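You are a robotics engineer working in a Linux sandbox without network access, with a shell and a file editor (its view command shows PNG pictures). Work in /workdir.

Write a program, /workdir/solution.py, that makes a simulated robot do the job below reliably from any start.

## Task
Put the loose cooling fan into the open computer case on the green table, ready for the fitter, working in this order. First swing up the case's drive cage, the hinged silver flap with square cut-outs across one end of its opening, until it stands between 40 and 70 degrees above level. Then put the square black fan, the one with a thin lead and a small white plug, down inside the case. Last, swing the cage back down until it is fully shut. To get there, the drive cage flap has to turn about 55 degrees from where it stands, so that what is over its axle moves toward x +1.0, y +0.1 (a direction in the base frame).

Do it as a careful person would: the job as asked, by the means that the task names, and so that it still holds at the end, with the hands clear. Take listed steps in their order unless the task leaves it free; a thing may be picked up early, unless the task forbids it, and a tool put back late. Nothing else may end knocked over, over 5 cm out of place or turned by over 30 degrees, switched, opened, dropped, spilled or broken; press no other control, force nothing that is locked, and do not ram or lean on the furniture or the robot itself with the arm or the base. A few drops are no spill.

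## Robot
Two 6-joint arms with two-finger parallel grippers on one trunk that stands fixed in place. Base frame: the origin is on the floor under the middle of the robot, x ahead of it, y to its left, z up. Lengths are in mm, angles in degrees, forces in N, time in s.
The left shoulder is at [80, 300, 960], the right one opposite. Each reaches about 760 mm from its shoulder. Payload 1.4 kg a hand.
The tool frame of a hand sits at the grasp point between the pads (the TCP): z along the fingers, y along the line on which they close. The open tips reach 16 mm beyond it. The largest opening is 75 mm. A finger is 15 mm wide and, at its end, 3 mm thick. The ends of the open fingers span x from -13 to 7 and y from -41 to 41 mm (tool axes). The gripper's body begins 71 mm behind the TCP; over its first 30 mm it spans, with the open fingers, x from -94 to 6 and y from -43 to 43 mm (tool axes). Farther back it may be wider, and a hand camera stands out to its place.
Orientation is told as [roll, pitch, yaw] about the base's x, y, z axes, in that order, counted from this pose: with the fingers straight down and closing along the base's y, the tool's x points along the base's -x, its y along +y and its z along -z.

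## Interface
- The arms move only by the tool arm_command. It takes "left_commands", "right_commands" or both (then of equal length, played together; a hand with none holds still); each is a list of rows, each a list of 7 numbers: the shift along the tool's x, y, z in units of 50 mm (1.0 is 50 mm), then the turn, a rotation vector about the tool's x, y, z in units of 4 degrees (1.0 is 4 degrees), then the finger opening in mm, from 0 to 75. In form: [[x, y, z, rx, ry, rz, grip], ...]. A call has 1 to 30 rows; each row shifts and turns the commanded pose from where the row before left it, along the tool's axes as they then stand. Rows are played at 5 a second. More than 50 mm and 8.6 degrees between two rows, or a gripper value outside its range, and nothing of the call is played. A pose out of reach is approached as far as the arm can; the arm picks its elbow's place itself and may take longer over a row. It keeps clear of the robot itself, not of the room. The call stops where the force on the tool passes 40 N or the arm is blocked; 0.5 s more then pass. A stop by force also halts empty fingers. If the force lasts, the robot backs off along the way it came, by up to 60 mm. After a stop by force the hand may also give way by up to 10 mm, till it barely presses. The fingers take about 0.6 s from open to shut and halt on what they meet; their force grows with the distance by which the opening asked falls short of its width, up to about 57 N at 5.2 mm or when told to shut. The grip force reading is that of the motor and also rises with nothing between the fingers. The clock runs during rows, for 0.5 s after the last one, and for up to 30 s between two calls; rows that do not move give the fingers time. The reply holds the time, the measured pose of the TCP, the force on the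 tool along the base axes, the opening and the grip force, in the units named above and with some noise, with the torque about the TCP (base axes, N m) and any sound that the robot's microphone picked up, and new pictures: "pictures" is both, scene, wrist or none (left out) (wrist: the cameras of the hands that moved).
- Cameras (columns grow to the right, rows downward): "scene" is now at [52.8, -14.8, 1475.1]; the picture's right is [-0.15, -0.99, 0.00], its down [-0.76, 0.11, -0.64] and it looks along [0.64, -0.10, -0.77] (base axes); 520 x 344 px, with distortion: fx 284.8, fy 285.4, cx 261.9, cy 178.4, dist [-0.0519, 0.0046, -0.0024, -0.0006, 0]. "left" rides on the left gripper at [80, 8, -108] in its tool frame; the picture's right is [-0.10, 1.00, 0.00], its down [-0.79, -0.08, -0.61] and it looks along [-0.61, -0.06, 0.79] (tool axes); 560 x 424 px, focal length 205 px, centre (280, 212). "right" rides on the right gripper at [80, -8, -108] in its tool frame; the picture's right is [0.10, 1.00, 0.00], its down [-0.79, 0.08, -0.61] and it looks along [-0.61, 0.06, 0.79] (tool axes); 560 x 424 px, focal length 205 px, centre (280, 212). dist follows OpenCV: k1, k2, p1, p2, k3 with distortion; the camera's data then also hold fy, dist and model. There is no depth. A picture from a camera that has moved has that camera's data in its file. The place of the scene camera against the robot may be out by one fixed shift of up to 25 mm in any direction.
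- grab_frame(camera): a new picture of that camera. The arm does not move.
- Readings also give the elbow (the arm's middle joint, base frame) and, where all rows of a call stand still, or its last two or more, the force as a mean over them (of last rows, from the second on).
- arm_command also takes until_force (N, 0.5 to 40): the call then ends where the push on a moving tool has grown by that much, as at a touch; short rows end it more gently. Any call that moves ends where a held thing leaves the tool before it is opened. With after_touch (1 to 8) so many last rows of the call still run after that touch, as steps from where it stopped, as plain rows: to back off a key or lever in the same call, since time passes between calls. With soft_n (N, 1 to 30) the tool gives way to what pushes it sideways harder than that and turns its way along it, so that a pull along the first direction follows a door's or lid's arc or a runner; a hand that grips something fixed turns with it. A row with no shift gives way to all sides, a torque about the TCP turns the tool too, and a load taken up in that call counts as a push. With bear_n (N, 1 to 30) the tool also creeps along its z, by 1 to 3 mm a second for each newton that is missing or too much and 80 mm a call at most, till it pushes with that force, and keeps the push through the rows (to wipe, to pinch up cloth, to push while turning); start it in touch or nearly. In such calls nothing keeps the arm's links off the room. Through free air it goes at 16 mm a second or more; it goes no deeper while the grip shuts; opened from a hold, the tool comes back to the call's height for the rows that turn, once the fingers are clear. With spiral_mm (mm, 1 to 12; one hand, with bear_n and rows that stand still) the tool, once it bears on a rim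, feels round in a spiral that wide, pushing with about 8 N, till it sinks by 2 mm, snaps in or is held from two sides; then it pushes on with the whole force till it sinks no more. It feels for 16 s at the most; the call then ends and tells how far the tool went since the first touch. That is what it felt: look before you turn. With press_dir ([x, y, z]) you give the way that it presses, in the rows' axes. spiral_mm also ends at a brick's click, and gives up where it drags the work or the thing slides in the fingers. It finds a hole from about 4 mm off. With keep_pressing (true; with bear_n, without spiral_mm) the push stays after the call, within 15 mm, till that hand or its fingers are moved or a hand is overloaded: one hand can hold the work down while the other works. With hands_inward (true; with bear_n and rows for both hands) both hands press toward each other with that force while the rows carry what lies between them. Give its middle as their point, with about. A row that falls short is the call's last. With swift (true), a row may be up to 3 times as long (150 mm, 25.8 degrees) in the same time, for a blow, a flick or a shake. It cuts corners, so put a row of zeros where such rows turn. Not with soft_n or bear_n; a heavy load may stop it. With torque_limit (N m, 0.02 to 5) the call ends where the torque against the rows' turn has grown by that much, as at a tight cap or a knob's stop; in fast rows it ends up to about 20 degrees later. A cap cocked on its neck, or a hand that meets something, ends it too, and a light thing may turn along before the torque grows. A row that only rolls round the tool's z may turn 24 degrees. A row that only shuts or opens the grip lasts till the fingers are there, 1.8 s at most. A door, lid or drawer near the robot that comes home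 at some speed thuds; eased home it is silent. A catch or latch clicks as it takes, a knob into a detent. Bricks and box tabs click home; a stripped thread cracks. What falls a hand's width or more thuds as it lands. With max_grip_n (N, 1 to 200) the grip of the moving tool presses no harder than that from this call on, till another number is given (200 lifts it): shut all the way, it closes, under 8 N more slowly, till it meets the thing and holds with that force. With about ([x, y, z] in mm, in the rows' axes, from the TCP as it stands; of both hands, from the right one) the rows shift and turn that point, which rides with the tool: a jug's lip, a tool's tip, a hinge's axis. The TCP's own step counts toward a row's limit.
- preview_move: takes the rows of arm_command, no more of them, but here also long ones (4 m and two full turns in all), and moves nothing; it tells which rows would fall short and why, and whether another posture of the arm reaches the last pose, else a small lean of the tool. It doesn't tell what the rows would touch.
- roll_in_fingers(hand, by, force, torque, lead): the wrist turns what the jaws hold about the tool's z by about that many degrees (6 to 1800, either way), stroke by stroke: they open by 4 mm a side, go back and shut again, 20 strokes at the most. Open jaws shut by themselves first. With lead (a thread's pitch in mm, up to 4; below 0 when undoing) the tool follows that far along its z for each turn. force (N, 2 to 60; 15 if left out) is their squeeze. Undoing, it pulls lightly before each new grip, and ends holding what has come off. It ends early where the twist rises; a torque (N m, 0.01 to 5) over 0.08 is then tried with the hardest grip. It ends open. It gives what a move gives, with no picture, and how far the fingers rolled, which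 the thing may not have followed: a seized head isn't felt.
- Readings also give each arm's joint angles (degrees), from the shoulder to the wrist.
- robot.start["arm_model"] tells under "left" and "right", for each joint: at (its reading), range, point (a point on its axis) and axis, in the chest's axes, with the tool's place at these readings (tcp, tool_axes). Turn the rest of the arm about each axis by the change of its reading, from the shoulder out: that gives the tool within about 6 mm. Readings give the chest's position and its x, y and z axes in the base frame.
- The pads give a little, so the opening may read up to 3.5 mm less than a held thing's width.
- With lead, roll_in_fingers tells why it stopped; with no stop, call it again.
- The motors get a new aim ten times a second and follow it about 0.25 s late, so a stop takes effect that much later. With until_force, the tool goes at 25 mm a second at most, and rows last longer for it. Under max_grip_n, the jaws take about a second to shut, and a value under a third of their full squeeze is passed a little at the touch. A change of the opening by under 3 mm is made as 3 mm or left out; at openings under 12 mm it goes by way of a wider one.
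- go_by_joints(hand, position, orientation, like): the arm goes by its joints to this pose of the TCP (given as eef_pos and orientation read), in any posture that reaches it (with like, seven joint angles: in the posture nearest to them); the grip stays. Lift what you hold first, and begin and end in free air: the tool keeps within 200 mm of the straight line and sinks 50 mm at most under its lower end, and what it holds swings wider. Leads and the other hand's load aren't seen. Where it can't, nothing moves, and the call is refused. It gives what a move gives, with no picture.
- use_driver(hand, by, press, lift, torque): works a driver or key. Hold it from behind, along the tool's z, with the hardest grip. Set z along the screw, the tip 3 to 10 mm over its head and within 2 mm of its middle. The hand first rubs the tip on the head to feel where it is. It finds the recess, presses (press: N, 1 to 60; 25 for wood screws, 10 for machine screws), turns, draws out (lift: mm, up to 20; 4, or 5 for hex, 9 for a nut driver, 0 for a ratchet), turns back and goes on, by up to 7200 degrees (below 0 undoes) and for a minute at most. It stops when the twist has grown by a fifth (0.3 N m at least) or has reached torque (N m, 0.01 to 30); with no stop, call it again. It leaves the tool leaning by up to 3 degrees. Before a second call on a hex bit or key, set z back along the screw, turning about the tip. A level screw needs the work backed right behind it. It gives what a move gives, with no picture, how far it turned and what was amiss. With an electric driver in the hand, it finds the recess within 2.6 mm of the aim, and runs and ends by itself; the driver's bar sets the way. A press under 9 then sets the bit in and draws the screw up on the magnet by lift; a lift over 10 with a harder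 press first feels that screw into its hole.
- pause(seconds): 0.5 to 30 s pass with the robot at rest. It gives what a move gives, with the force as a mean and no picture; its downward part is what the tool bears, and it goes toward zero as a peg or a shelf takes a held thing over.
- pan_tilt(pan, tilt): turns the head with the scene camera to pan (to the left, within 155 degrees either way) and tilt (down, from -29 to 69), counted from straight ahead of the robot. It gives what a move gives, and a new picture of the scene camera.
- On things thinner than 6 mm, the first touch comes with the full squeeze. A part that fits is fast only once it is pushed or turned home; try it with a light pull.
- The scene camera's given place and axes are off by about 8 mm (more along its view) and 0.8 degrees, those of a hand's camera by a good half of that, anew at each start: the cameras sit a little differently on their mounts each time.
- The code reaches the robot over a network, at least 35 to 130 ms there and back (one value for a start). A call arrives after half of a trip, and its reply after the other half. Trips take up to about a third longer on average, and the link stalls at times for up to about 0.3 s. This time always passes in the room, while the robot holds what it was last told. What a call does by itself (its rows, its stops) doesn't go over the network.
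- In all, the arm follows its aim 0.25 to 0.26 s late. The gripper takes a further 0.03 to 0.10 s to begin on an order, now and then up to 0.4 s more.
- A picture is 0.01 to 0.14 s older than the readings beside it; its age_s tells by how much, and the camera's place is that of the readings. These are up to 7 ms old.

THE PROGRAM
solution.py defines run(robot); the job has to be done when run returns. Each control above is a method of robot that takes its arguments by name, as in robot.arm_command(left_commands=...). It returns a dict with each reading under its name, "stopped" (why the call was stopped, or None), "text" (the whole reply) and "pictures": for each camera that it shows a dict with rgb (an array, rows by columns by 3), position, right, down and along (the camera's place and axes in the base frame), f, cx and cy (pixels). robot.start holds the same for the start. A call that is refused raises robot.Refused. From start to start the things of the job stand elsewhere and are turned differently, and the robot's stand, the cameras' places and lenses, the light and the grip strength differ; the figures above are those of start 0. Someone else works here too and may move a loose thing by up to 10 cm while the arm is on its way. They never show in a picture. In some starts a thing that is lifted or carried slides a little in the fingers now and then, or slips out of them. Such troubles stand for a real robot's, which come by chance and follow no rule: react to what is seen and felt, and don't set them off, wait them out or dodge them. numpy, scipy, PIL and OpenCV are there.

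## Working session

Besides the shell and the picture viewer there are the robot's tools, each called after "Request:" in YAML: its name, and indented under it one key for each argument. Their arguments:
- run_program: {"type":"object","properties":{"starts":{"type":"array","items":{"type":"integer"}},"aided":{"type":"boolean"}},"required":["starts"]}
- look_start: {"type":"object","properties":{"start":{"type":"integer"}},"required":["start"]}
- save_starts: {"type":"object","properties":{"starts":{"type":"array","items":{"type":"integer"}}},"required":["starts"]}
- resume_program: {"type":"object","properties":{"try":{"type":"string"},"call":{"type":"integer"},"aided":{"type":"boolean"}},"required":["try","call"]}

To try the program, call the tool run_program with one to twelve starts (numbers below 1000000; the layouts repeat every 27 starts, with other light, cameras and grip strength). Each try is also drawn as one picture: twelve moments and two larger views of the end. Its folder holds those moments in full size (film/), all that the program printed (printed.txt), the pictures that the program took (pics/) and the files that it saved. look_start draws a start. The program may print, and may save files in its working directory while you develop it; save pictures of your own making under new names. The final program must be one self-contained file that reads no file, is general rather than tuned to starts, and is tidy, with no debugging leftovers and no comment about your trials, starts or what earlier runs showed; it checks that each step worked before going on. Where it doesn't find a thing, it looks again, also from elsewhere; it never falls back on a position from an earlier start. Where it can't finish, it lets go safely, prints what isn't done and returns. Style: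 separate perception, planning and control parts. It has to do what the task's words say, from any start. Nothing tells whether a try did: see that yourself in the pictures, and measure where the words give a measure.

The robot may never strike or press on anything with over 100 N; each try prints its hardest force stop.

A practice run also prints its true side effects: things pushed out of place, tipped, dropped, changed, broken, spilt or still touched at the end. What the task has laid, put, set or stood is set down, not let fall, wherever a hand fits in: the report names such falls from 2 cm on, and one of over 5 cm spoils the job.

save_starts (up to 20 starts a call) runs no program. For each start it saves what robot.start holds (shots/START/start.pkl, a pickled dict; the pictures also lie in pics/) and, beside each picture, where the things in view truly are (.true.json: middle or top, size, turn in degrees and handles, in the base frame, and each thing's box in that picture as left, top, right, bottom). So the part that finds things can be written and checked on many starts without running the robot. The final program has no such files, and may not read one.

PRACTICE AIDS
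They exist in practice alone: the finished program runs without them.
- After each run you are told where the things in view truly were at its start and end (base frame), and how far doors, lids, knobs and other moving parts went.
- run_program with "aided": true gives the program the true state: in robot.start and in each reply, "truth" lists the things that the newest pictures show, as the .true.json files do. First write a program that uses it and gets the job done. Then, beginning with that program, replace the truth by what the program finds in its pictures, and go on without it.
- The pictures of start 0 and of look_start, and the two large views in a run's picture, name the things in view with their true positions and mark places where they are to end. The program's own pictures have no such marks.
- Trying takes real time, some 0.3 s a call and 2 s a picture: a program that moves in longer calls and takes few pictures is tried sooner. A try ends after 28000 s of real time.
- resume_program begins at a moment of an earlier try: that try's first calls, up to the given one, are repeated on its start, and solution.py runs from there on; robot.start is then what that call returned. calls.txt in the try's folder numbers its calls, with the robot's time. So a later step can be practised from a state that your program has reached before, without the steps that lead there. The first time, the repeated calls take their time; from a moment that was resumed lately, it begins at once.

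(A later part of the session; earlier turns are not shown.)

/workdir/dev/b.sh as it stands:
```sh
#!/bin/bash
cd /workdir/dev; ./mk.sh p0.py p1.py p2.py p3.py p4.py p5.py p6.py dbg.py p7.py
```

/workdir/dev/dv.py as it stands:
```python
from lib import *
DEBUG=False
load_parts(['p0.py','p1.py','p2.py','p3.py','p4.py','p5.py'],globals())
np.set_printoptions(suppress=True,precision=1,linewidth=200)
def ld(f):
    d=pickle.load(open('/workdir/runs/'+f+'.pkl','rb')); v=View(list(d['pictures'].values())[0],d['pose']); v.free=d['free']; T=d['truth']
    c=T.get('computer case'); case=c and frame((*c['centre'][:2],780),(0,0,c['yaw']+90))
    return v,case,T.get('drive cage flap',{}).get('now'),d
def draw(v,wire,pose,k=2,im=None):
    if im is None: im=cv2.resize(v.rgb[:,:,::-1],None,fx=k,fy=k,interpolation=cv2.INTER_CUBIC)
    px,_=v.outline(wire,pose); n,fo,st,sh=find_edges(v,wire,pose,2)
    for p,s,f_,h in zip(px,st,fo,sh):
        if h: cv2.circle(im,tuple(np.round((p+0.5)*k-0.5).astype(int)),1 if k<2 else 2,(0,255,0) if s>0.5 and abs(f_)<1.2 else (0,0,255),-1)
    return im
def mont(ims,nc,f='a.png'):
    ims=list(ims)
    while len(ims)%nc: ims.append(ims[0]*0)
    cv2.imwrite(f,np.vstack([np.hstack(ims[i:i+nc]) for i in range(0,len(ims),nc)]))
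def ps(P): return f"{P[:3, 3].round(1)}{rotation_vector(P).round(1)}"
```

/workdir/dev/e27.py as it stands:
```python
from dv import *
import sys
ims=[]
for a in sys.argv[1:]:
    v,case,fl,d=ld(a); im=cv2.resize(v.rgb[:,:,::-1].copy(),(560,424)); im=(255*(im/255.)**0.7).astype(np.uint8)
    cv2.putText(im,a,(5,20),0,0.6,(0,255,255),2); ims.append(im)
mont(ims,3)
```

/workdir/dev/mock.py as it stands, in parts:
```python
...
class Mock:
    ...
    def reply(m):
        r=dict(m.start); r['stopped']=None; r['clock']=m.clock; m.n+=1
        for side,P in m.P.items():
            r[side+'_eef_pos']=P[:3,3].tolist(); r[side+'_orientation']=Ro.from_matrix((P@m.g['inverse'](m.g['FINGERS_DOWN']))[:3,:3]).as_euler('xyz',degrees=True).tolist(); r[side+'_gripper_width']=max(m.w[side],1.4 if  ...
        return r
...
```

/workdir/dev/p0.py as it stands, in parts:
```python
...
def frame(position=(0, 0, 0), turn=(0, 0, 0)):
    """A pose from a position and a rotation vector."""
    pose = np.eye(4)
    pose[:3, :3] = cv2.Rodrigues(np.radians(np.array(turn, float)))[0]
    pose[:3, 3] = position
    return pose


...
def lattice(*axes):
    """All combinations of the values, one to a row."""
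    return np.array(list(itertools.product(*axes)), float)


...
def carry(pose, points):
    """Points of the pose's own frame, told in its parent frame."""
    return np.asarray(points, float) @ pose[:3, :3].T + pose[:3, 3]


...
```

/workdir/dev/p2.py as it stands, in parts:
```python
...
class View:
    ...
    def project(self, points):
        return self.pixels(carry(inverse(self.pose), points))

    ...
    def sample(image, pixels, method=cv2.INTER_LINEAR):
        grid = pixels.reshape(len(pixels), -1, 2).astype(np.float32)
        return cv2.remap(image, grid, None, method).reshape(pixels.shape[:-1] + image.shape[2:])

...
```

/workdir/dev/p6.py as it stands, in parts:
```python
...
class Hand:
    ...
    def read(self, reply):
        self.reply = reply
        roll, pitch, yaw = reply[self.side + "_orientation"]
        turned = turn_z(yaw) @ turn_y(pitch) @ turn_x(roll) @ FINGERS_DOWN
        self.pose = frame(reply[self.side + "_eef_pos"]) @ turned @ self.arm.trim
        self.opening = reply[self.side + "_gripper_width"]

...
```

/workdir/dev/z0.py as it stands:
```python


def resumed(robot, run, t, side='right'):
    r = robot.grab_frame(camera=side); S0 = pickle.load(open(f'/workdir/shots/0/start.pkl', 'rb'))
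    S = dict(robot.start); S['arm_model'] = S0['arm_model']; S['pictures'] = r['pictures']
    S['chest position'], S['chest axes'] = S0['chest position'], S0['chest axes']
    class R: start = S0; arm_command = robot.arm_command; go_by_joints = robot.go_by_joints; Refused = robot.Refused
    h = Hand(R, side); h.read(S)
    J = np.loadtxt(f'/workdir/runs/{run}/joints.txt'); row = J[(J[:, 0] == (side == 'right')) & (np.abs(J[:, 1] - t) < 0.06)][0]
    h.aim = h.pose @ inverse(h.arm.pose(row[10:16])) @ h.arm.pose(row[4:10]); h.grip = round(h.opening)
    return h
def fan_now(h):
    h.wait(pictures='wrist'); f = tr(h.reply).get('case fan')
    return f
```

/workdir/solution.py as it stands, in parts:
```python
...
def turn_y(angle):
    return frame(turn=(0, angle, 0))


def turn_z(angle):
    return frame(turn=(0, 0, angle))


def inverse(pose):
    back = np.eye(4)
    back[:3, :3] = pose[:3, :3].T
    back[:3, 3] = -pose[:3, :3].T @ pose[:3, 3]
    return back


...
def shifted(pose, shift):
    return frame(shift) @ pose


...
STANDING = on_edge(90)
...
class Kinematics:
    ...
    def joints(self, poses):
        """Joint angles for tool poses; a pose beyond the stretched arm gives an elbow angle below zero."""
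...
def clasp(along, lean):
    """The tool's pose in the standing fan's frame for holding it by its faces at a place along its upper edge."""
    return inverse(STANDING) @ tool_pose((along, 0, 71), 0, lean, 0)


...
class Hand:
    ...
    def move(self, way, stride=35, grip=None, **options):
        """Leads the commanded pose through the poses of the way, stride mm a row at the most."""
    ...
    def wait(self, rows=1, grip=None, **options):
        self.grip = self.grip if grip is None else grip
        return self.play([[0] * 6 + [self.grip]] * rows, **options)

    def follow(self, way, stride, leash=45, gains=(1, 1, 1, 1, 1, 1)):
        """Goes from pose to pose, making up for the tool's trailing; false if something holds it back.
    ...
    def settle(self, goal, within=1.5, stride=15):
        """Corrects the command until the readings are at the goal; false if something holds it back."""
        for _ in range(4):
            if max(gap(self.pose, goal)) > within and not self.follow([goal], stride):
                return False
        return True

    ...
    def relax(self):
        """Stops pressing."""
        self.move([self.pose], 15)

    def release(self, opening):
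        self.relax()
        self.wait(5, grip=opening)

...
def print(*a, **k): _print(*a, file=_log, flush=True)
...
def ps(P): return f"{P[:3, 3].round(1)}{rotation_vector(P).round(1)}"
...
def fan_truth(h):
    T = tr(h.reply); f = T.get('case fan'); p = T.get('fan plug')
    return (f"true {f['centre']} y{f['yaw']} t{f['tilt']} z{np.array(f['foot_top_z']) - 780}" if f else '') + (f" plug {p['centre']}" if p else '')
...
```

View /workdir/dev/a.png

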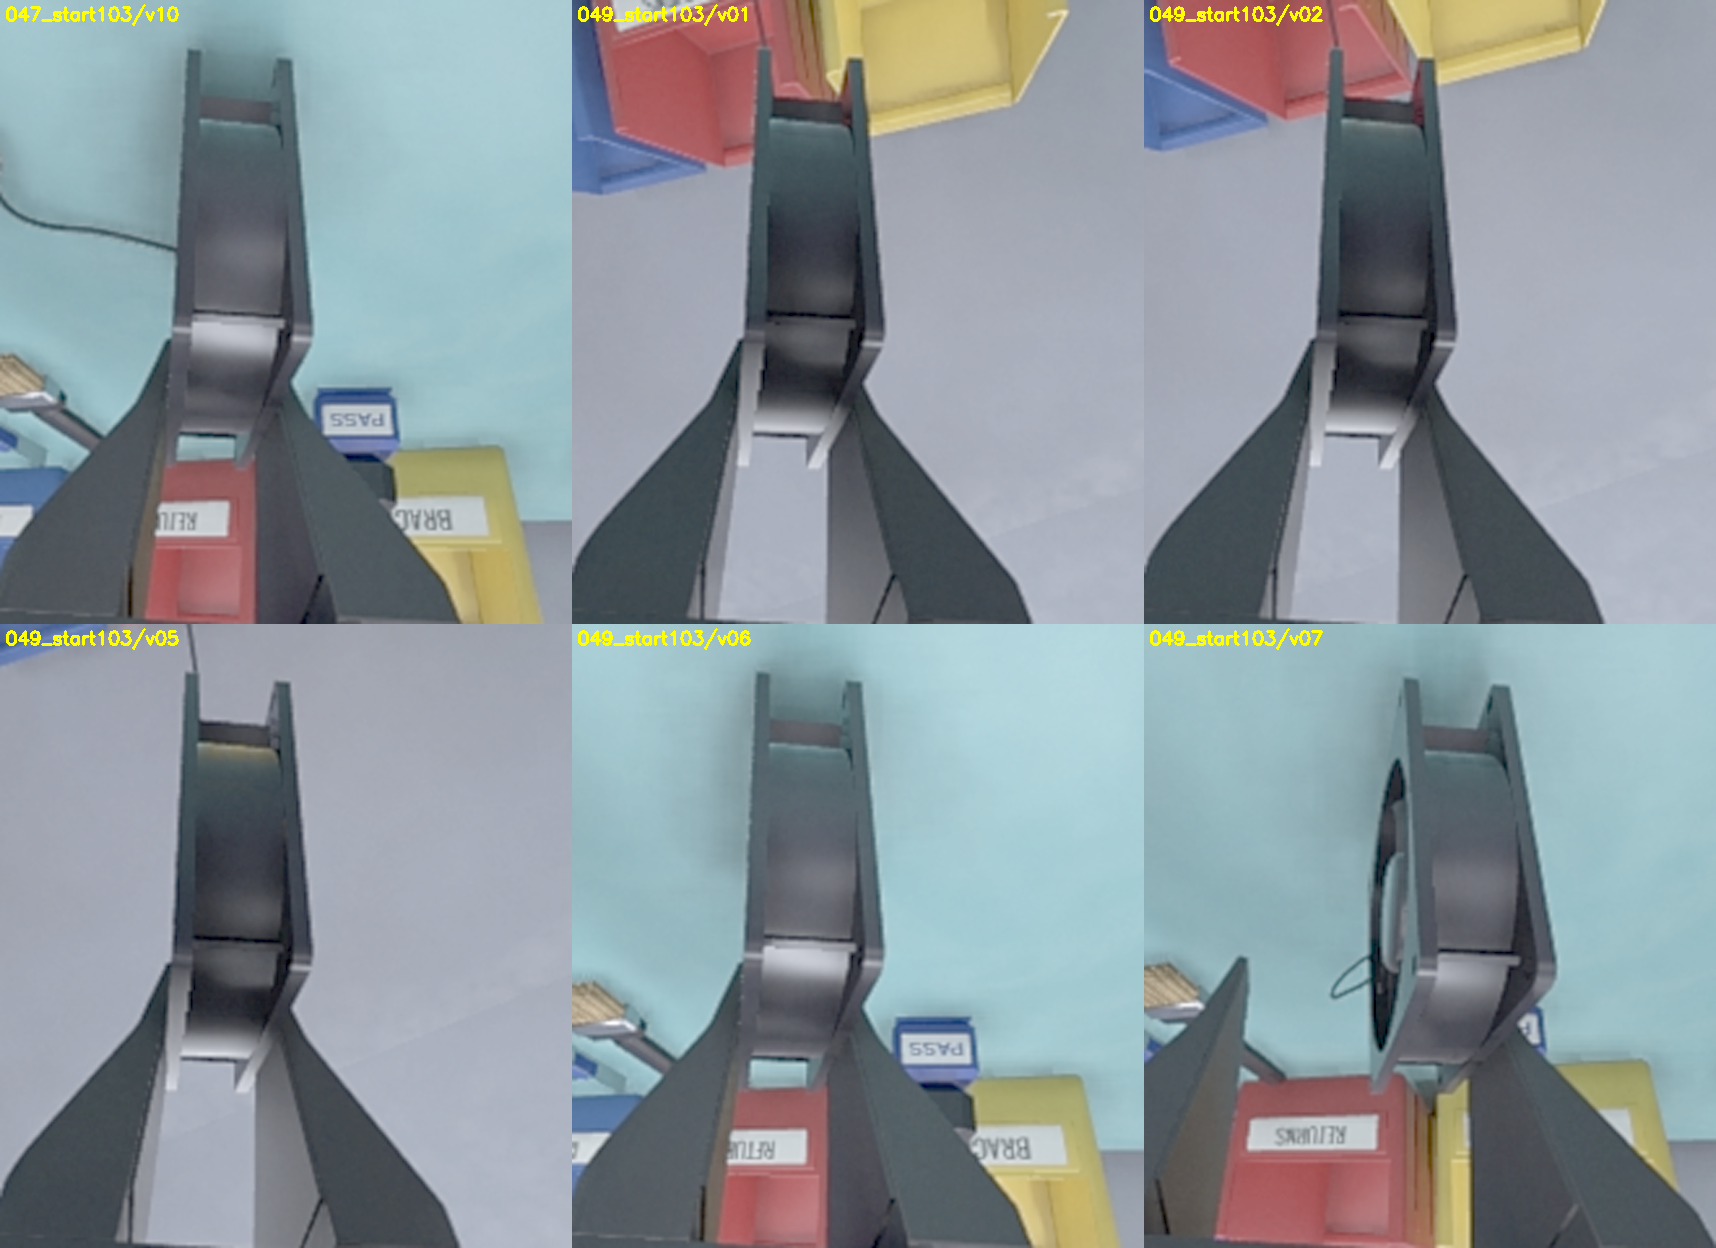

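```bash
cd /workdir/dev; grep -n "fan fit" ../runs/046_start24/log.txt | cut -c1-150; cat > e50.py <<'EOF'
from dv import *
import sys
ims=[]
for a,pose in (('046_start24/v04',None),):
    pass
import re
L=open('/workdir/runs/046_start24/log.txt').read().split('\n')
for l in L:
    m=re.match(r'\s+fan fit (\d+) ([\d.]+) \d+ \[([^\]]*)\]\[([^\]]*)\]',l)
    if not m or float(m[2])<0.6: continue
    v,case,fl,d=ld('046_start24/v%02d'%int(m[1])); F=frame(np.array(m[3].split(),float),np.array(m[4].split(),float))
    g=lattice(np.arange(-50,50,0.2),np.arange(-50,50,0.2),[25]).reshape(500,500,3)
    im=v.sample(v.rgb,v.project(carry(F,g)),cv2.INTER_CUBIC)[:,:,::-1].copy(); im=(255*(im/255.)**0.5).astype(np.uint8)
    for t in range(50,500,50): cv2.line(im,(t,0),(t,8),(0,255,255)); cv2.line(im,(0,t),(8,t),(0,255,255))
    cv2.putText(im,m[1],(5,30),0,0.6,(0,255,255),2); ims.append(im)
mont(ims,4)
EOF
python3 e50.py
```

```text
15:  fan fit 4 0.76 240 [ 605.4 -204.9  786.1][-3.7 -2.5 89.5]
24:  fan fit 5 0.83 216 [ 599.5 -201.2  788.7][ -6.5  -0.8 179.6] [ 5.8 -3.7  3. ][-1.3  0.2  0.1] true [596.0, -210.0, 794.0] y1.0 t178 z[ 0. 28.]
25:  fan fit 6 0.8 207 [ 598.2 -201.7  789.1][ -6.4  -1.  179.7] [1.2 0.6 0.5][-0.1 -0.1  0.1] true [596.0, -210.0, 794.0] y1.0 t178 z[ 0. 28.]
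29:  fan fit 7 0.69 188 [ 649.6 -159.7  837.5][ -16.6 -124.1  120.1] [-3.1 -6.6  9.4][-1.6 10.7  2.3] true [644.0, -176.0, 820.0] y-11.0 t90 z[ 0. 80.
```

View /workdir/dev/a.png

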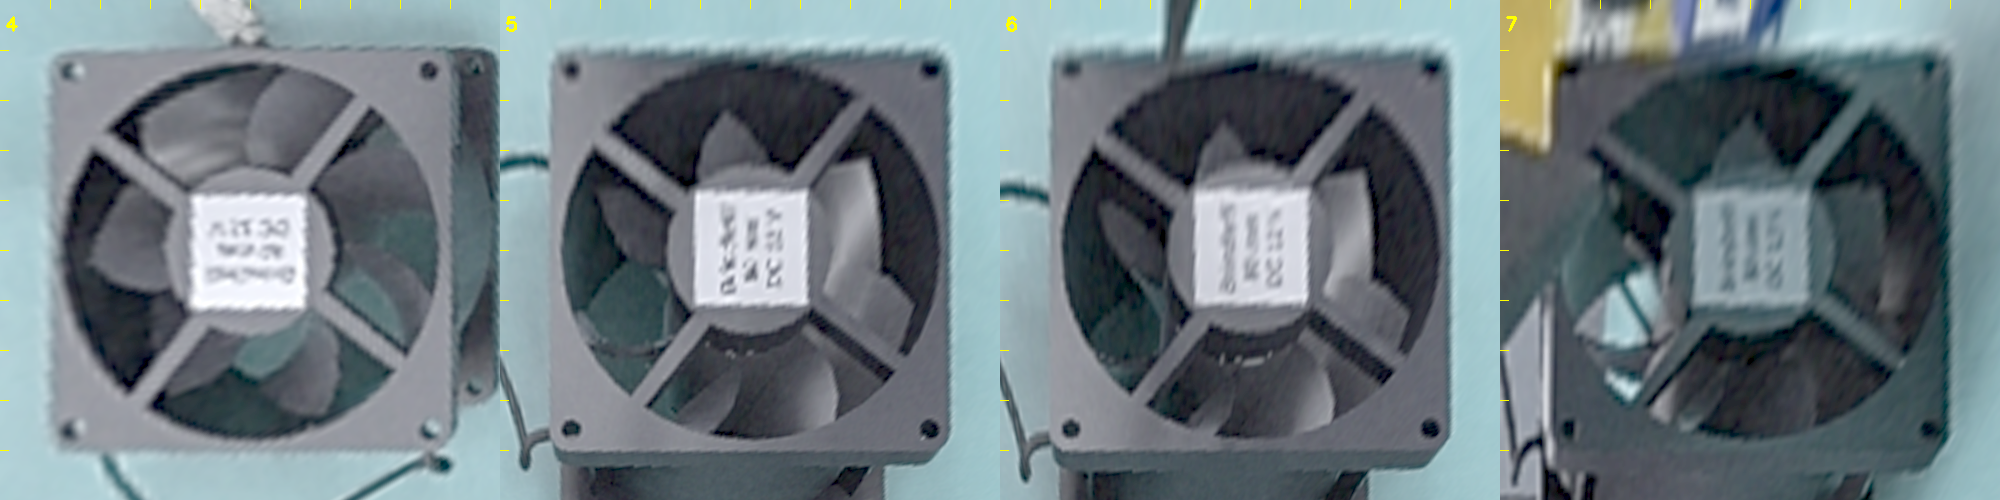

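```bash
cd /workdir/dev; grep -n "" ../runs/047_start102/log.txt | sed -n '44,130p' | grep -v "drive\|spot\|lead\|black\|label" | cut -c1-170; python3 e27.py 047_start102/v09 047_start102/v10 047_start102/v11 047_start102/v18 047_start102/v19 047_start102/v20
```

```text
46:standing 27 90 180 35 roll 90 0 foot 270 0.0 [-60. -20. -12.] [-21.  59.  89. -58.  67.  90.] [50.]
47:  fan fit 7 0.9 216 [ 633.  -265.4  786.3][ -3.   -5.5 175.1] [ 3.1 -2.6  1.2][-0.9  0.2  0.1] 
48:  fan fit 8 0.89 209 [ 632.3 -266.9  786.2][ -2.7  -5.5 174.9] [0.6 1.6 0. ][-0.  -0.1 -0.2] 
49:pinched 1.3 [-4.2 -0.2 -3. ] [ -7.   -1.8 -16.6]
50:   roll 115.7 [-0.8  1.8  5.3] 1.1 
51:   sunk 119.5 23 [ 0.7 -1.   4.7] [-0.1  0.1 -5.1] 1.1 
52:  fan fit 9 0.79 217 [ 587.3 -274.7  824.4][ -12.  -120.6  121.5] [-7.6  3.2 -3.8][ 0.5  2.7 -1.3] 
53:hold (0, 20, 0) [ 9. 10. 12. 16. 17. 17.]
54:clasped 24.2 [-3.6  0.5 -0.8][ 0.1 -0.7  0.3]
55:way up 2089
56:   carry 146.7 [ -63. -370.   48.] err [ -1.  -1. -14.] lag 10 w 24.2 
57:STOPPED right stopped in row 5 (right hand): the held thing left the tool; the commanded pose is now the measured one [0.4, -0.3, 0.5]
58:   carry 148.2 [ -70. -370.   81.] err [  6.  -0. -21.] lag 0 w 0.0 HELD
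59:out 
60:  case fit 12 0.71 200
61:     trim [ 0.9 -1.   0.7] [652.5  64.6 784. ][ 0.  -0.  -2.8]
62:flap 55.0 0.82 true None
63:change 0.06
64:scene 13 0.76 [655.8  53.7 775.6][ 0.1 -0.  -2.6]
69:  fan fit 14 0.86 240 [ 581.8 -256.8  783.4][ 1.  -1.8 72.5]
71:   
77:standing 44 180 180 45 roll 90 0 foot 0 0.1 [-20.   0.   0.] [-18.  58.  92. -60.  68.  90.] [67.]
78:  fan fit 15 0.9 216 [ 572.  -261.   783.1][  -0.6    2.7 -106.6] [ 7.  -8.1  0. ][-2.4 -0.9  0.8] 
79:  fan fit 16 0.9 216 [ 572.1 -260.9  781.9][  -0.8    2.6 -106.6] [-0.1  0.1 -1.2][-0.1 -0.2 -0. ] 
80:pinched 1.3 [-2.5  0.7 -2.3] [ -5.2  -1.7 -12.9]
81:   roll 212.8 [-0.9  0.9  5.9] 1.3 
82:   sunk 217.5 28 [ 1.9 -0.1  7. ] [-1.2 -0.3 -9.6] 1.3 
83:  fan fit 17 0.72 213 [ 569.8 -238.9  826. ][  -7.1  126.7 -127.4] [-6.8 -2.6 -5.4][-0.   1.4 -4.2] 
84:hold (0, 20, 0) [ 9. 10. 12. 16. 17. 17.]
85:clasped 24.2 [-0.6 -0.4  1.7][0.1 0.  0. ]
86:way up 2090
87:   carry 244.8 [ -71. -320.   44.] err [ -5.  -0. -16.] lag 14 w 24.2 
88:STOPPED right stopped in row 6 (right hand): the held thing left the tool; the commanded pose is now the measured one [-0.2, -1.1, 0.6]
89:   carry 247.2 [ -62. -319.  104.] err [3. 1. 3.] lag 0 w 0.0 HELD
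90:  TEXT 253.3 right hand out of reach, approached as far as the arm can: row 6 (row 6: the arm can't take that pose from this posture; short by 7.0 mm and 0.0 degrees)
91:  TEXT 253.3 right hand out of reach, approached as far as the arm can: row 6 (row 6: the arm can't take that pose from this posture; short by 7.0 mm and 0.0 degrees)
92:STOPPED right None [-5.5, -1.1, -1.7]
93:anchored 254.2 [-1.2 -0.6 -0.7][-0.1 -0.3  0.1]
94:out 
95:  case fit 20 0.7 201
96:     trim [ 0.7 -1.   0.8] [653.2  64.5 784.3][-0.  -0.  -2.8]
97:flap 55.0 0.78 true None
98:change 0.09
99:scene 21 0.76 [655.7  53.7 775.6][ 0.1 -0.  -2.6]
105:  fan fit 22 0.31 240 [ 659.8 -219.5  752.6][ 0.2 -1.6 92.1]
106:  fan fit 22 0.27 240 [ 620.2 -240.2  764.6][  3.3  -0.  110.7]
107:  fan fit 22 0.25 216 [ 600.7 -248.4  783.3][-1.3  0.9 25.6]
109:  fan fit 22 0.82 240 [ 617.4 -236.9  823.5][  -0.7  125.9 -125.6]
111:   
112:  fan fit 23 0.71 225 [ 621.8 -238.7  823.2][  -0.3  125.7 -125.8] [-4.4  0.4  2. ][0.2 0.2 0.2] 
113:hold (0, 26, 0) [3198.   10.   12.   16.   17.   17.]
114:  TEXT 314.7 right hand out of reach, approached as far as the arm can: row 2 (row 2: the arm can't take that pose from this posture; short by 8.0 mm and 0.0 degrees)
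115:  TEXT 314.7 right hand out of reach, approached as far as the arm can: row 2 (row 2: the arm can't take that pose from this posture; short by 8.0 mm and 0.0 degrees)
116:STOPPED right None [-9.6, 1.7, -1.1]
117:anchored 315.6 [1.5 0.7 3.1][-0.1  0.5 -0. ]
118:clasped 24.2 [-0.3  0.   0.8][-0.1  0.   0. ]
119:way up 2089
120:   carry 326.8 [ -34. -318.   44.] err [ -3.  -0. -14.] lag 11 w 24.2 
121:   carry 328.8 [ -58. -320.  101.] err [ 2. -1.  3.] lag 8 w 24.2 
122:   carry 330.4 [ -78. -320.  137.] err [-3. -1. -1.] lag 10 w 24.2 
123:   carry 332.1 [ -77. -319.  178.] err [-2.  1. -1.] lag 11 w 24.2 
124:   carry 333.5 [ -77. -319.  218.] err [-2.  1. -1.] lag 12 w 24.2 
125:   carry 335.1 [ -77. -319.  255.] err [-2.  0. -5.] lag 17 w 24.2 
126:   carry 336.7 [ -74. -320.  310.] err [ 0. -0. 10.] lag 7 w 24.2 
127:   carry 338.1 [ -76. -320.  342.] err [-2. -0.  2.] lag 6 w 24.2 
128:   carry 339.5 [ -74. -320.  381.] err [ 1. -0.  1.] lag 5 w 24.2 
129:   carry 340.9 [ -74. -320.  420.] err [ 1. -0.  0.] lag 4 w 24.2 
130:way in 25
```

View /workdir/dev/a.png

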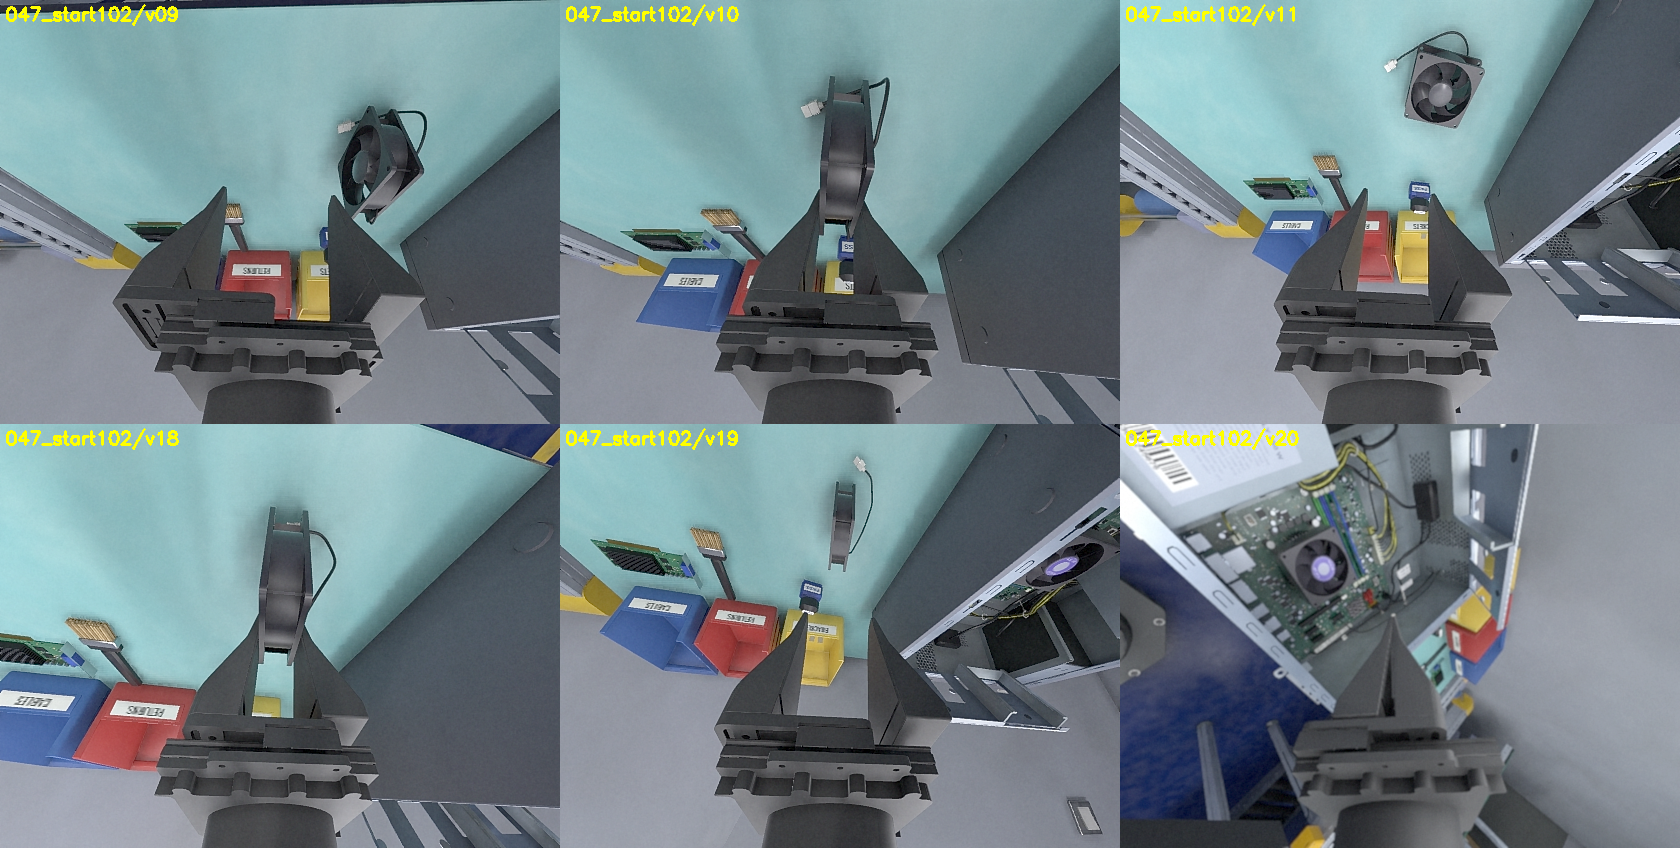

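```bash
cd /workdir/dev; tail -3 ../runs/049_start103/calls.txt; head -3 ../runs/049_start103/calls.txt; tail -2 ../runs/049_start103/joints.txt | cut -d' ' -f1-4; cat > z1.py <<'EOF'
def run(robot):
    J = np.loadtxt('/workdir/runs/049_start103/joints.txt')
    h = resumed(robot, '049_start103', J[-1, 1]); print(h.opening); h.grip = 62
    P = shifted(h.pose, (0, 0, -13)); side = P[:3, 1]
    def check(tag):
        h.relax(); h.follow([shifted(P, (0, 0, z)) for z in (8, 15)], 8); f = fan_now(h); print(tag, fan_truth(h)); return f['foot_top_z'][0] < 784
    def press(d):
        h.follow([shifted(P, (0, 0, z)) for z in (5, 0)], 5); h.move([shifted(h.aim, (0, 0, -d))], 5); print('  pressed', (h.pose - P)[:3, 3].round(1), h.reply['right_force'])
    press(20)
    if check('press'): return
    press(20); A = h.aim
    for a in (12, -12, 0):
        h.move([A @ turn_y(a)], 10); print('  ', a, ps(inverse(P) @ h.pose), h.reply['right_force'], fan_now(h) and fan_truth(h))
    if check('tip'): return
    press(20); A = h.aim
    for a in (15, -15, 0):
        h.move([shifted(A, a * side)], 10); print('  ', a, ps(inverse(P) @ h.pose), h.reply['right_force'], fan_now(h) and fan_truth(h))
    if check('side'): return
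    press(20); A = h.aim
    for a in (15, -15, 0):
        h.move([frame(A[:3, 3]) @ turn_z(a) @ frame(-A[:3, 3]) @ A], 10); print('  ', a, ps(inverse(P) @ h.pose), h.reply['right_force'], fan_now(h) and fan_truth(h))
    if check('twist'): return
EOF
./b.sh; cat z0.py z1.py >> ../solution.py
```

```text
107 173.5 s arm_command
108 174.4 s arm_command
109 175.2 s arm_command
1 1.8 s arm_command
2 2.6 s arm_command
3 5.3 s arm_command
1 174.4 0 61.7
1 175.2 0 61.7
```

Request:
resume_program:
  try: "049_start103"
  call: 109
  aided: true

```text
start 103: the program ran to its end; ended at 183 s after 8 calls; force stops 0; side effects: none; picture: runs/050_start103/film.png
truly, at the start (base frame, mm): drive cage flap middle [759.0, 53.0, 932.0], turned to -0.0 degrees (shut 0.0, open 95.0); case fan middle [526.0, -285.0, 792.0], turned 95.0 degrees; computer case middle [668.0, 71.0, 860.0], turned -89.0 degrees; fan rotor middle [526.0, -285.0, 794.0], turned to -0.0 degrees (shut 0.0, open 360.0); fan plug middle [570.0, -354.0, 783.0], turned 180.0 degrees; power supply fan rotor middle [499.0, 189.0, 883.0], turned to 0.0 degrees (shut 0.0, open 360.0); fan lead middle [605.0, -306.0, 782.0]; kitchen scale tare button middle [544.0, 315.0, 799.0], slid to -0.0 (shut 0.0, open 2.0); card slot cover middle [497.0, -42.0, 841.0], turned -89.0 degrees; kitchen scale middle [630.0, 370.0, 789.0], turned -90.0 degrees; processor fan rotor middle [597.0, 49.0, 844.0], turned to -0.0 degrees (shut 0.0, open 360.0); pass stamp middle [780.0, -280.0, 815.0], turned -100.0 degrees; dust brush middle [777.0, -460.0, 786.0], turned -180.0 degrees; top blue drawer cabinet drawer middle [628.0, -140.0, 537.0], slid to 0.0 (shut 0.0, open 315.0); low-profile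 memory module middle [670.0, 51.0, 805.0], turned -89.0 degrees
truly, at the end (base frame, mm): drive cage flap middle [780.0, 54.0, 984.0], turned to 55.2 degrees (shut 0.0, open 95.0); case fan middle [616.0, -290.0, 820.0], turned 67.0 degrees; computer case middle [668.0, 71.0, 860.0], turned -89.0 degrees; fan rotor middle [615.0, -292.0, 820.0], turned to 492.7 degrees (shut 0.0, open 360.0); fan lead middle [685.0, -325.0, 793.0]; pass stamp middle [780.0, -280.0, 815.0], turned -100.0 degrees; dust brush middle [777.0, -460.0, 786.0], turned -180.0 degrees; card slot cover middle [497.0, -42.0, 841.0], turned -89.0 degrees; graphics card middle [792.0, -592.0, 787.0], turned -180.0 degrees; processor fan rotor middle [597.0, 49.0, 844.0], turned to 0.0 degrees (shut 0.0, open 360.0); low-profile memory module middle [670.0, 51.0, 805.0], turned -89.0 degrees; top blue drawer cabinet drawer middle [628.0, -140.0, 537.0], slid to 0.0 (shut 0.0, open 315.0); top grey drawer cabinet drawer middle [628.0, -480.0, 537.0], slid to 0.0 (shut 0.0, open 315.0); spare slot cover middle [986.0, -259.0, 791.0], turned 177.0 degrees; spare slot cover middle [990.0, -236.0, 791.0], turned -176.0 degrees; power supply fan rotor middle [499.0, 189.0, 883.0], turned to 0.0 degrees (shut 0.0, open 360.0)
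truly, parts that move: drive cage flap turns from 0 (shut) to 95 (open) degrees: -0 at the start, -0 to 55.2 on the way, 55.2 at the end; fan rotor turns from 0 (shut) to 360 (open) degrees: -0 at the start, -0 to 499.3 on the way, 492.7 at the end; power supply fan rotor turns from 0 (shut) to 360 (open) degrees: 0 at the start, 0 to 0 on the way, 0 at the end; kitchen scale tare button slides from 0 (shut) to 2 (open) mm: -0 at the start, -0 to -0 on the way, -0 at the end; processor fan rotor turns from 0 (shut) to 360 (open) degrees: -0 at the start, -0 to -0 on the way, 0 at the end; top blue drawer cabinet drawer slides from 0 (shut) to 315 (open) mm: 0 at the start, 0 to 0 on the way, 0 at the end; top grey drawer cabinet drawer slides from 0 (shut) to 315 (open) mm: 0 at the start, 0 to 0 on the way, 0 at the end
```

```bash
cd /workdir/dev; cat ../runs/050*/log.txt | cut -c1-250
```

```text
61.7
  pressed [13.   0.8  0.4] [6.4, 0.9, 3.6]
press true [616.0, -290.0, 820.0] y67.0 t90 z[ 0. 80.]
```

```bash
cd /workdir/dev; cat > z2.py <<'EOF'
def run(robot):
    h = resumed(robot, '047_start103', 133.5); P0 = h.pose; F = P0 @ inverse(clasp(0, 26)); c0 = np.array(fan_now(h)['centre']); rng = np.random.default_rng(SEED)
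    F0 = F
    for k in range(COUNT):
        force = FORCES[k % len(FORCES)]
        along, depth, lean = rng.uniform(-6, 6), rng.uniform(-4, 4), rng.uniform(20, 44)
        G = F @ inverse(STANDING) @ frame((0, 0, depth)) @ STANDING @ clasp(along, lean)
        h.follow([G], 10); h.settle(G, 2); h.wait(2, grip=45); h.wait(7, grip=0, max_grip_n=force); w = h.opening; g = h.reply['right_grip_force']; P = h.pose; A = h.aim
        if w < 15: print('lost', fan_now(h)); return
        up = shifted(A, (0, 0, 55)) @ turn_y(-28)
        h.move([shifted(A, (0, 0, 35)), up, shifted(up, (0, 0, 15)), up, shifted(up, (0, 0, 15)), up, shifted(A, (0, 0, 25))], 20); w2 = h.opening
        if w2 < 15: print('slipped', force, fan_now(h)); return
        h.follow([shifted(P, (0, 0, z)) for z in (10, 2, -3)], 6); w3 = h.opening
        c1 = np.array(fan_now(h)['centre']) if k % 10 < len(FORCES) else None
        h.release(62); P1 = h.pose; h.follow([shifted(P1, (0, 0, z)) for z in (10, 16)], 8); f = fan_now(h)
        stuck = f['foot_top_z'][0] > 784
        print(k, 'F', force, g, np.round([along, depth, lean]), w, w2, w3, f['centre'], f['tilt'], f['foot_top_z'], 'STUCK' if stuck else '')
        for n in range(3):
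            if f['foot_top_z'][0] > 784:
                h.follow([shifted(P1, (0, 0, z)) for z in (5, 0)], 5); h.move([shifted(h.aim, (0, 0, -20))], 5); print('   pressed', (h.pose - P1)[:3, 3].round(1), h.reply['right_force'])
                h.relax(); h.follow([shifted(P1, (0, 0, z)) for z in (8, 16)], 8); f = fan_now(h); print('   after', f['centre'], f['tilt'], f['foot_top_z'])
        if abs(f['tilt'] - 90) > 10 or f['foot_top_z'][0] > 784: print('ended'); return
        F = shifted(F0, (np.array(f['centre']) - c0) * (1, 1, 0)); h.grip = 62
        if stuck or np.linalg.norm((F - F0)[:3, 3]) > 25:
            G = F @ clasp(0, 26); h.follow([shifted(G, (0, 0, 16)), G], 8); h.settle(G, 2); h.wait(7, grip=0, max_grip_n=15)
            h.follow([shifted(h.pose, (0, 0, 15)), shifted(P0, (0, 0, 15)), shifted(P0, (0, 0, 4)), shifted(P0, (0, 0, -2))], 6); h.release(62)
            f = fan_now(h); F = shifted(F0, (np.array(f['centre']) - c0) * (1, 1, 0))
EOF
./b.sh; (cat z0.py; echo "SEED, COUNT, FORCES = 0, 80, (200,)"; cat z2.py) >> ../solution.py
```

```text
(no output)
```

Request:
resume_program:
  try: "047_start103"
  call: 73
  aided: true

```text
start 103: the program ran to its end; ended at 1675 s after 1140 calls; force stops 0; side effects: none; picture: runs/051_start103/film.png
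truly, at the start (base frame, mm): drive cage flap middle [759.0, 53.0, 932.0], turned to -0.0 degrees (shut 0.0, open 95.0); case fan middle [526.0, -285.0, 792.0], turned 95.0 degrees; computer case middle [668.0, 71.0, 860.0], turned -89.0 degrees; fan rotor middle [526.0, -285.0, 794.0], turned to -0.0 degrees (shut 0.0, open 360.0); fan plug middle [570.0, -354.0, 783.0], turned 180.0 degrees; power supply fan rotor middle [499.0, 189.0, 883.0], turned to 0.0 degrees (shut 0.0, open 360.0); fan lead middle [605.0, -306.0, 782.0]; kitchen scale tare button middle [544.0, 315.0, 799.0], slid to -0.0 (shut 0.0, open 2.0); card slot cover middle [497.0, -42.0, 841.0], turned -89.0 degrees; kitchen scale middle [630.0, 370.0, 789.0], turned -90.0 degrees; processor fan rotor middle [597.0, 49.0, 844.0], turned to -0.0 degrees (shut 0.0, open 360.0); pass stamp middle [780.0, -280.0, 815.0], turned -100.0 degrees; dust brush middle [777.0, -460.0, 786.0], turned -180.0 degrees; top blue drawer cabinet drawer middle [628.0, -140.0, 537.0], slid to 0.0 (shut 0.0, open 315.0); low-profile memory module middle [670.0, 51.0, 805.0], turned -89.0 degrees
truly, at the end (base frame, mm): drive cage flap middle [780.0, 54.0, 984.0], turned to 55.2 degrees (shut 0.0, open 95.0); case fan middle [611.0, -290.0, 820.0], turned 69.0 degrees; computer case middle [668.0, 71.0, 860.0], turned -89.0 degrees; fan lead middle [685.0, -304.0, 794.0]; fan plug middle [673.0, -365.0, 783.0], turned -141.0 degrees; pass stamp middle [780.0, -280.0, 815.0], turned -100.0 degrees; dust brush middle [777.0, -460.0, 786.0], turned -180.0 degrees; card slot cover middle [497.0, -42.0, 841.0], turned -89.0 degrees; processor fan rotor middle [597.0, 49.0, 844.0], turned to 0.0 degrees (shut 0.0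, open 360.0); low-profile memory module middle [670.0, 51.0, 805.0], turned -89.0 degrees; top blue drawer cabinet drawer middle [628.0, -140.0, 537.0], slid to 0.0 (shut 0.0, open 315.0); graphics card middle [792.0, -592.0, 787.0], turned -180.0 degrees; spare slot cover middle [986.0, -259.0, 791.0], turned 177.0 degrees; top grey drawer cabinet drawer middle [628.0, -480.0, 537.0], slid to 0.0 (shut 0.0, open 315.0); spare slot cover middle [990.0, -236.0, 791.0], turned -176.0 degrees; parts bin middle [990.0, -260.0, 842.0], turned -90.0 degrees
truly, parts that move: drive cage flap turns from 0 (shut) to 95 (open) degrees: -0 at the start, -0 to 55.2 on the way, 55.2 at the end; fan rotor turns from 0 (shut) to 360 (open) degrees: -0 at the start, -0 to 560.1 on the way, 557.4 at the end; power supply fan rotor turns from 0 (shut) to 360 (open) degrees: 0 at the start, 0 to 0 on the way, 0 at the end; kitchen scale tare button slides from 0 (shut) to 2 (open) mm: -0 at the start, -0 to -0 on the way, -0 at the end; processor fan rotor turns from 0 (shut) to 360 (open) degrees: -0 at the start, -0 to -0 on the way, 0 at the end; top blue drawer cabinet drawer slides from 0 (shut) to 315 (open) mm: 0 at the start, 0 to 0 on the way, 0 at the end; top grey drawer cabinet drawer slides from 0 (shut) to 315 (open) mm: 0 at the start, 0 to 0 on the way, 0 at the end
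```

```bash
cd /workdir/dev; cat ../runs/051*/log.txt | cut -c1-130 | sed 's/\.0//g'
```

```text
0 F 200 56.1 [ 2. -2. 21.] 24 24 24 [607, -306, 820] 90 [780, 860] 
1 F 200 56 [-6.  3. 42.] 24 24 24 [608, -303, 820] 90 [780, 860] 
2 F 200 55.6 [ 1.  2. 33.] 24 24 24 [607, -304, 820] 90 [780, 860] 
3 F 200 56 [ 5.  3. 20.] 24 24 24 [604, -303, 820] 90 [780, 860] 
4 F 200 56 [ 4. -4. 38.] 24.2 24.2 24.2 [604, -301, 820] 90 [780, 860] 
5 F 200 56 [-4.  3. 33.] 24 24 24 [605, -300, 820] 90 [780, 860] 
6 F 200 56.5 [-2. -1. 21.] 24 24 24 [605, -300, 820] 90 [780, 860] 
7 F 200 56.1 [-5.  1. 36.] 24 24 24 [605, -299, 820] 90 [780, 860] 
8 F 200 56.2 [ 1. -1. 44.] 24.2 24.2 24.2 [607, -296, 820] 90 [780, 860] 
9 F 200 55.6 [ 6.  1. 36.] 24 24 24 [607, -296, 820] 90 [780, 860] 
10 F 200 56 [ 2. -1. 23.] 24 24 24 [604, -297, 820] 90 [780, 860] 
11 F 200 56.4 [ 3.  0. 27.] 24 24 24 [598, -314, 821] 86 [780, 862] 
12 F 200 56.2 [-0.  3. 42.] 24.2 24.2 24.2 [599, -316, 820] 90 [780, 860] 
13 F 200 56.2 [-2.  1. 28.] 24.2 24.2 24.2 [597, -316, 820] 90 [780, 860] 
14 F 200 56 [ 1. -1. 29.] 24.5 24.5 24.5 [598, -313, 820] 90 [780, 860] 
15 F 200 55.9 [ 5. -2. 35.] 24 24 24 [599, -312, 820] 90 [780, 860] 
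16 F 200 56.3 [-5.  3. 39.] 24.2 24.2 24.2 [599, -309, 820] 90 [780, 860] 
17 F 200 56.1 [-3.  3. 21.] 24 24 24 [598, -309, 820] 90 [780, 860] 
18 F 200 56.3 [-2. -3. 31.] 24 24 24 [597, -310, 820] 90 [780, 860] 
19 F 200 56.1 [ 4. -2. 21.] 24 24 24 [596, -310, 820] 90 [780, 860] 
20 F 200 56 [-1. -2. 22.] 24.2 24.2 24.2 [597, -308, 820] 90 [780, 860] 
21 F 200 56 [ 1. -2. 36.] 24 24 24 [597, -306, 820] 90 [780, 860] 
22 F 200 56 [-4.  4. 29.] 24.2 24.2 24.2 [596, -306, 820] 90 [780, 860] 
23 F 200 56.1 [-5.  1. 42.] 24.2 24.2 24.2 [597, -303, 820] 90 [780, 860] 
24 F 200 55.6 [-1.  4. 32.] 23.5 23.5 23.5 [605, -291, 820] 90 [780, 860] 
25 F 200 55.5 [-1.  1. 44.] 24.2 24.2 24.2 [605, -290, 820] 90 [780, 860] 
26 F 200 55.6 [ 5. -0. 38.] 24 24 24 [606, -292, 820] 90 [780, 860] 
27 F 200 55.7 [-0.  0. 39.] 24.5 24.5 24.5 [605, -290, 820] 90 [780, 860] 
28 F 200 56.2 [-1.  2. 37.] 24.2 24.2 24.2 [607, -287, 820] 90 [780, 860] 
29 F 200 55.5 [ 5. -3. 37.] 24 24 24 [607, -287, 820] 90 [780, 860] 
30 F 200 56.2 [ 5.  4. 20.] 24.5 24.5 24.5 [609, -286, 820] 90 [780, 860] 
31 F 200 56 [ 4.  4. 43.] 24.5 24.5 24.5 [610, -284, 820] 90 [780, 860] 
32 F 200 55.6 [-4.  4. 41.] 24.2 24.2 24.2 [609, -288, 820] 90 [780, 860] 
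33 F 200 56 [ 4. -0. 26.] 24 24 24 [607, -289, 820] 90 [780, 860] 
34 F 200 55.8 [ 4.  3. 26.] 24.5 24.5 24.5 [607, -288, 820] 90 [780, 860] 
35 F 200 55.8 [ 0. -0. 42.] 24 24 24 [609, -289, 820] 90 [780, 860] 
36 F 200 55.9 [-6.  2. 35.] 24 24 24 [608, -289, 820] 90 [780, 860] 
37 F 200 55.4 [-6.  2. 20.] 24 24 24 [608, -289, 820] 90 [780, 860] 
38 F 200 55.7 [ 3.  0. 42.] 24 24 24 [608, -288, 820] 90 [780, 860] 
39 F 200 56.1 [-5.  3. 22.] 24 23.8 23.8 [611, -288, 820] 90 [780, 860] 
40 F 200 55.8 [-2. -1. 43.] 24 24 24 [611, -287, 820] 90 [780, 860] 
41 F 200 55.4 [ 1. -2. 26.] 24 24 24 [613, -286, 820] 90 [780, 860] 
42 F 200 55.8 [ 5. -2. 23.] 24 24 24 [609, -286, 820] 90 [780, 860] 
43 F 200 56 [-3.  1. 33.] 24 24 24 [608, -285, 820] 90 [780, 860] 
44 F 200 55.9 [ 4.  0. 27.] 24 24 24 [608, -285, 820] 90 [780, 860] 
45 F 200 56.2 [-1.  3. 35.] 24.5 24.5 24.5 [609, -283, 820] 90 [780, 860] 
46 F 200 56 [ 6. -1. 33.] 24 24 24 [607, -283, 820] 90 [780, 860] 
47 F 200 56 [ 1.  3. 23.] 24.2 24.2 24.2 [606, -282, 820] 90 [780, 860] 
48 F 200 56.6 [-1.  3. 21.] 24.2 24.5 24.5 [606, -282, 820] 90 [780, 860] 
49 F 200 55.2 [ 4. -1. 40.] 24 24 24 [607, -278, 820] 90 [780, 860] 
50 F 200 56 [-6. -1. 22.] 23.8 23.8 23.8 [611, -303, 820] 90 [780, 860] 
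51 F 200 55.8 [ 2. -2. 37.] 24.2 24.2 24 [612, -301, 820] 90 [780, 860] 
52 F 200 56.1 [ 5. -3. 41.] 24 24 24 [613, -299, 820] 90 [780, 860] 
53 F 200 56.1 [-5. -1. 30.] 23.8 23.5 23.5 [617, -293, 820] 90 [780, 860] 
54 F 200 56.1 [-0.  4. 39.] 24.5 24.5 24.5 [618, -292, 820] 90 [780, 860] 
55 F 200 55.7 [-2. -2. 41.] 24.2 24.2 24.2 [617, -290, 820] 90 [780, 860] 
56 F 200 55.8 [ 5.  0. 28.] 24 24 24 [618, -289, 820] 90 [780, 860] 
57 F 200 55.8 [ 6. -1. 24.] 24 24 24 [618, -289, 820] 90 [780, 860] 
58 F 200 56 [ 5.  2. 36.] 24.2 24.2 24.2 [616, -288, 820] 90 [780, 860] 
59 F 200 56 [ 6.  3. 38.] 24.5 24.5 24.5 [616, -286, 820] 90 [780, 860] 
60 F 200 56 [ 4. -2. 23.] 23.8 23.8 23.8 [618, -286, 820] 90 [780, 860] 
61 F 200 56.5 [ 2.  2. 24.] 24 24 24 [620, -288, 820] 90 [780, 860] 
62 F 200 56.2 [-1.  3. 33.] 24.2 24.2 24.2 [618, -287, 820] 90 [780, 860] 
63 F 200 55.4 [ 1. -2. 33.] 24 24 24 [620, -286, 820] 90 [780, 860] 
64 F 200 56 [ 0. -3. 44.] 24.2 24.2 24 [621, -285, 820] 90 [780, 860] 
65 F 200 56 [ 1. -4. 39.] 24 24 24 [621, -284, 820] 90 [780, 860] 
66 F 200 55.9 [ 6.  1. 28.] 24 24 24 [615, -282, 820] 90 [780, 860] 
67 F 200 55.7 [-4.  1. 25.] 24.2 24.2 24.2 [614, -280, 820] 90 [780, 860] 
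68 F 200 56.2 [ 1.  1. 43.] 24.2 24.2 24.2 [610, -302, 820] 90 [780, 860] 
69 F 200 55.5 [-5. -0. 38.] 23.5 23.5 23.5 [610, -302, 820] 90 [780, 860] 
70 F 200 56.3 [-4. -1. 22.] 24 24 24 [609, -302, 820] 90 [780, 860] 
71 F 200 55.6 [ 3. -3. 29.] 24 24 24 [610, -300, 820] 90 [780, 860] 
72 F 200 56.3 [ 4. -0. 42.] 24.5 24.2 24.2 [610, -297, 820] 90 [780, 860] 
73 F 200 56.6 [ 3.  3. 23.] 24.5 24.5 24.5 [611, -296, 820] 90 [780, 860] 
74 F 200 55.9 [-5. -3. 41.] 24.2 24 24 [611, -294, 820] 90 [780, 860] 
75 F 200 55.6 [ 2. -0. 24.] 24 24 24 [610, -295, 820] 90 [780, 860] 
76 F 200 55.9 [ 2. -1. 37.] 24 24 24 [610, -294, 820] 90 [780, 860] 
77 F 200 56.3 [-0.  0. 39.] 24.2 24.2 24.2 [611, -292, 820] 90 [780, 860] 
78 F 200 56.1 [-5.  1. 25.] 24 24 24 [611, -292, 820] 90 [780, 860] 
79 F 200 55.9 [ 4. -0. 44.] 24 24 24 [611, -290, 820] 90 [780, 860] 
```

```bash
cd /workdir/dev; ./b.sh; (cat z0.py; echo "SEED, COUNT, FORCES = 0, 100, (20,)"; cat z2.py) >> ../solution.py; cat > mc.py <<'EOF'
import sys,re,glob,numpy as np,collections
L=open(glob.glob(f'/workdir/runs/{sys.argv[1]}*/log.txt')[0]).read().split('\n'); last=None; W=collections.Counter(); n=0
for l in L:
    m=re.match(r'(\d+) F (\d+) (\S+) \[.*?\] (\S+) (\S+) (\S+) \[(.*?)\] (\d+)',l)
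    if not m:
        if l: print(l[:200])
        continue
    c=np.array(m[7].split(','),float); W[m[4],m[6]]+=1; n+=1
    if 'STUCK' in l or last is not None and abs(c[1]-last[1])>3.5 or int(m[8])!=90: print(l.replace('.0','')[:130], 'from', last)
    last=c
print(n,dict(W)); print(L[0])
EOF
python3 mc.py 051
```

```text
11 F 200 56.4 [ 3.  0. 27.] 24 24 24 [598, -314, 821] 86 [780, 862]  from [ 604. -297.  820.]
24 F 200 55.6 [-1.  4. 32.] 23.5 23.5 23.5 [605, -291, 820] 90 [780, 860]  from [ 597. -303.  820.]
32 F 200 55.6 [-4.  4. 41.] 24.2 24.2 24.2 [609, -288, 820] 90 [780, 860]  from [ 610. -284.  820.]
49 F 200 55.2 [ 4. -1. 40.] 24 24 24 [607, -278, 820] 90 [780, 860]  from [ 606. -282.  820.]
50 F 200 56 [-6. -1. 22.] 23.8 23.8 23.8 [611, -303, 820] 90 [780, 860]  from [ 607. -278.  820.]
53 F 200 56.1 [-5. -1. 30.] 23.8 23.5 23.5 [617, -293, 820] 90 [780, 860]  from [ 613. -299.  820.]
68 F 200 56.2 [ 1.  1. 43.] 24.2 24.2 24.2 [610, -302, 820] 90 [780, 860]  from [ 614. -280.  820.]
80 {('24.0', '24.0'): 42, ('24.2', '24.2'): 18, ('24.5', '24.5'): 9, ('23.5', '23.5'): 2, ('24.0', '23.8'): 1, ('24.2', '24.5'): 1, ('23.8', '23.8'): 2, ('24.2', '24.0'): 3, ('23.8', '23.5'): 1, ('24.5', '24.2'): 1}
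0 F 200 56.1 [ 2. -2. 21.] 24.0 24.0 24.0 [607.0, -306.0, 820.0] 90 [780.0, 860.0] 
```

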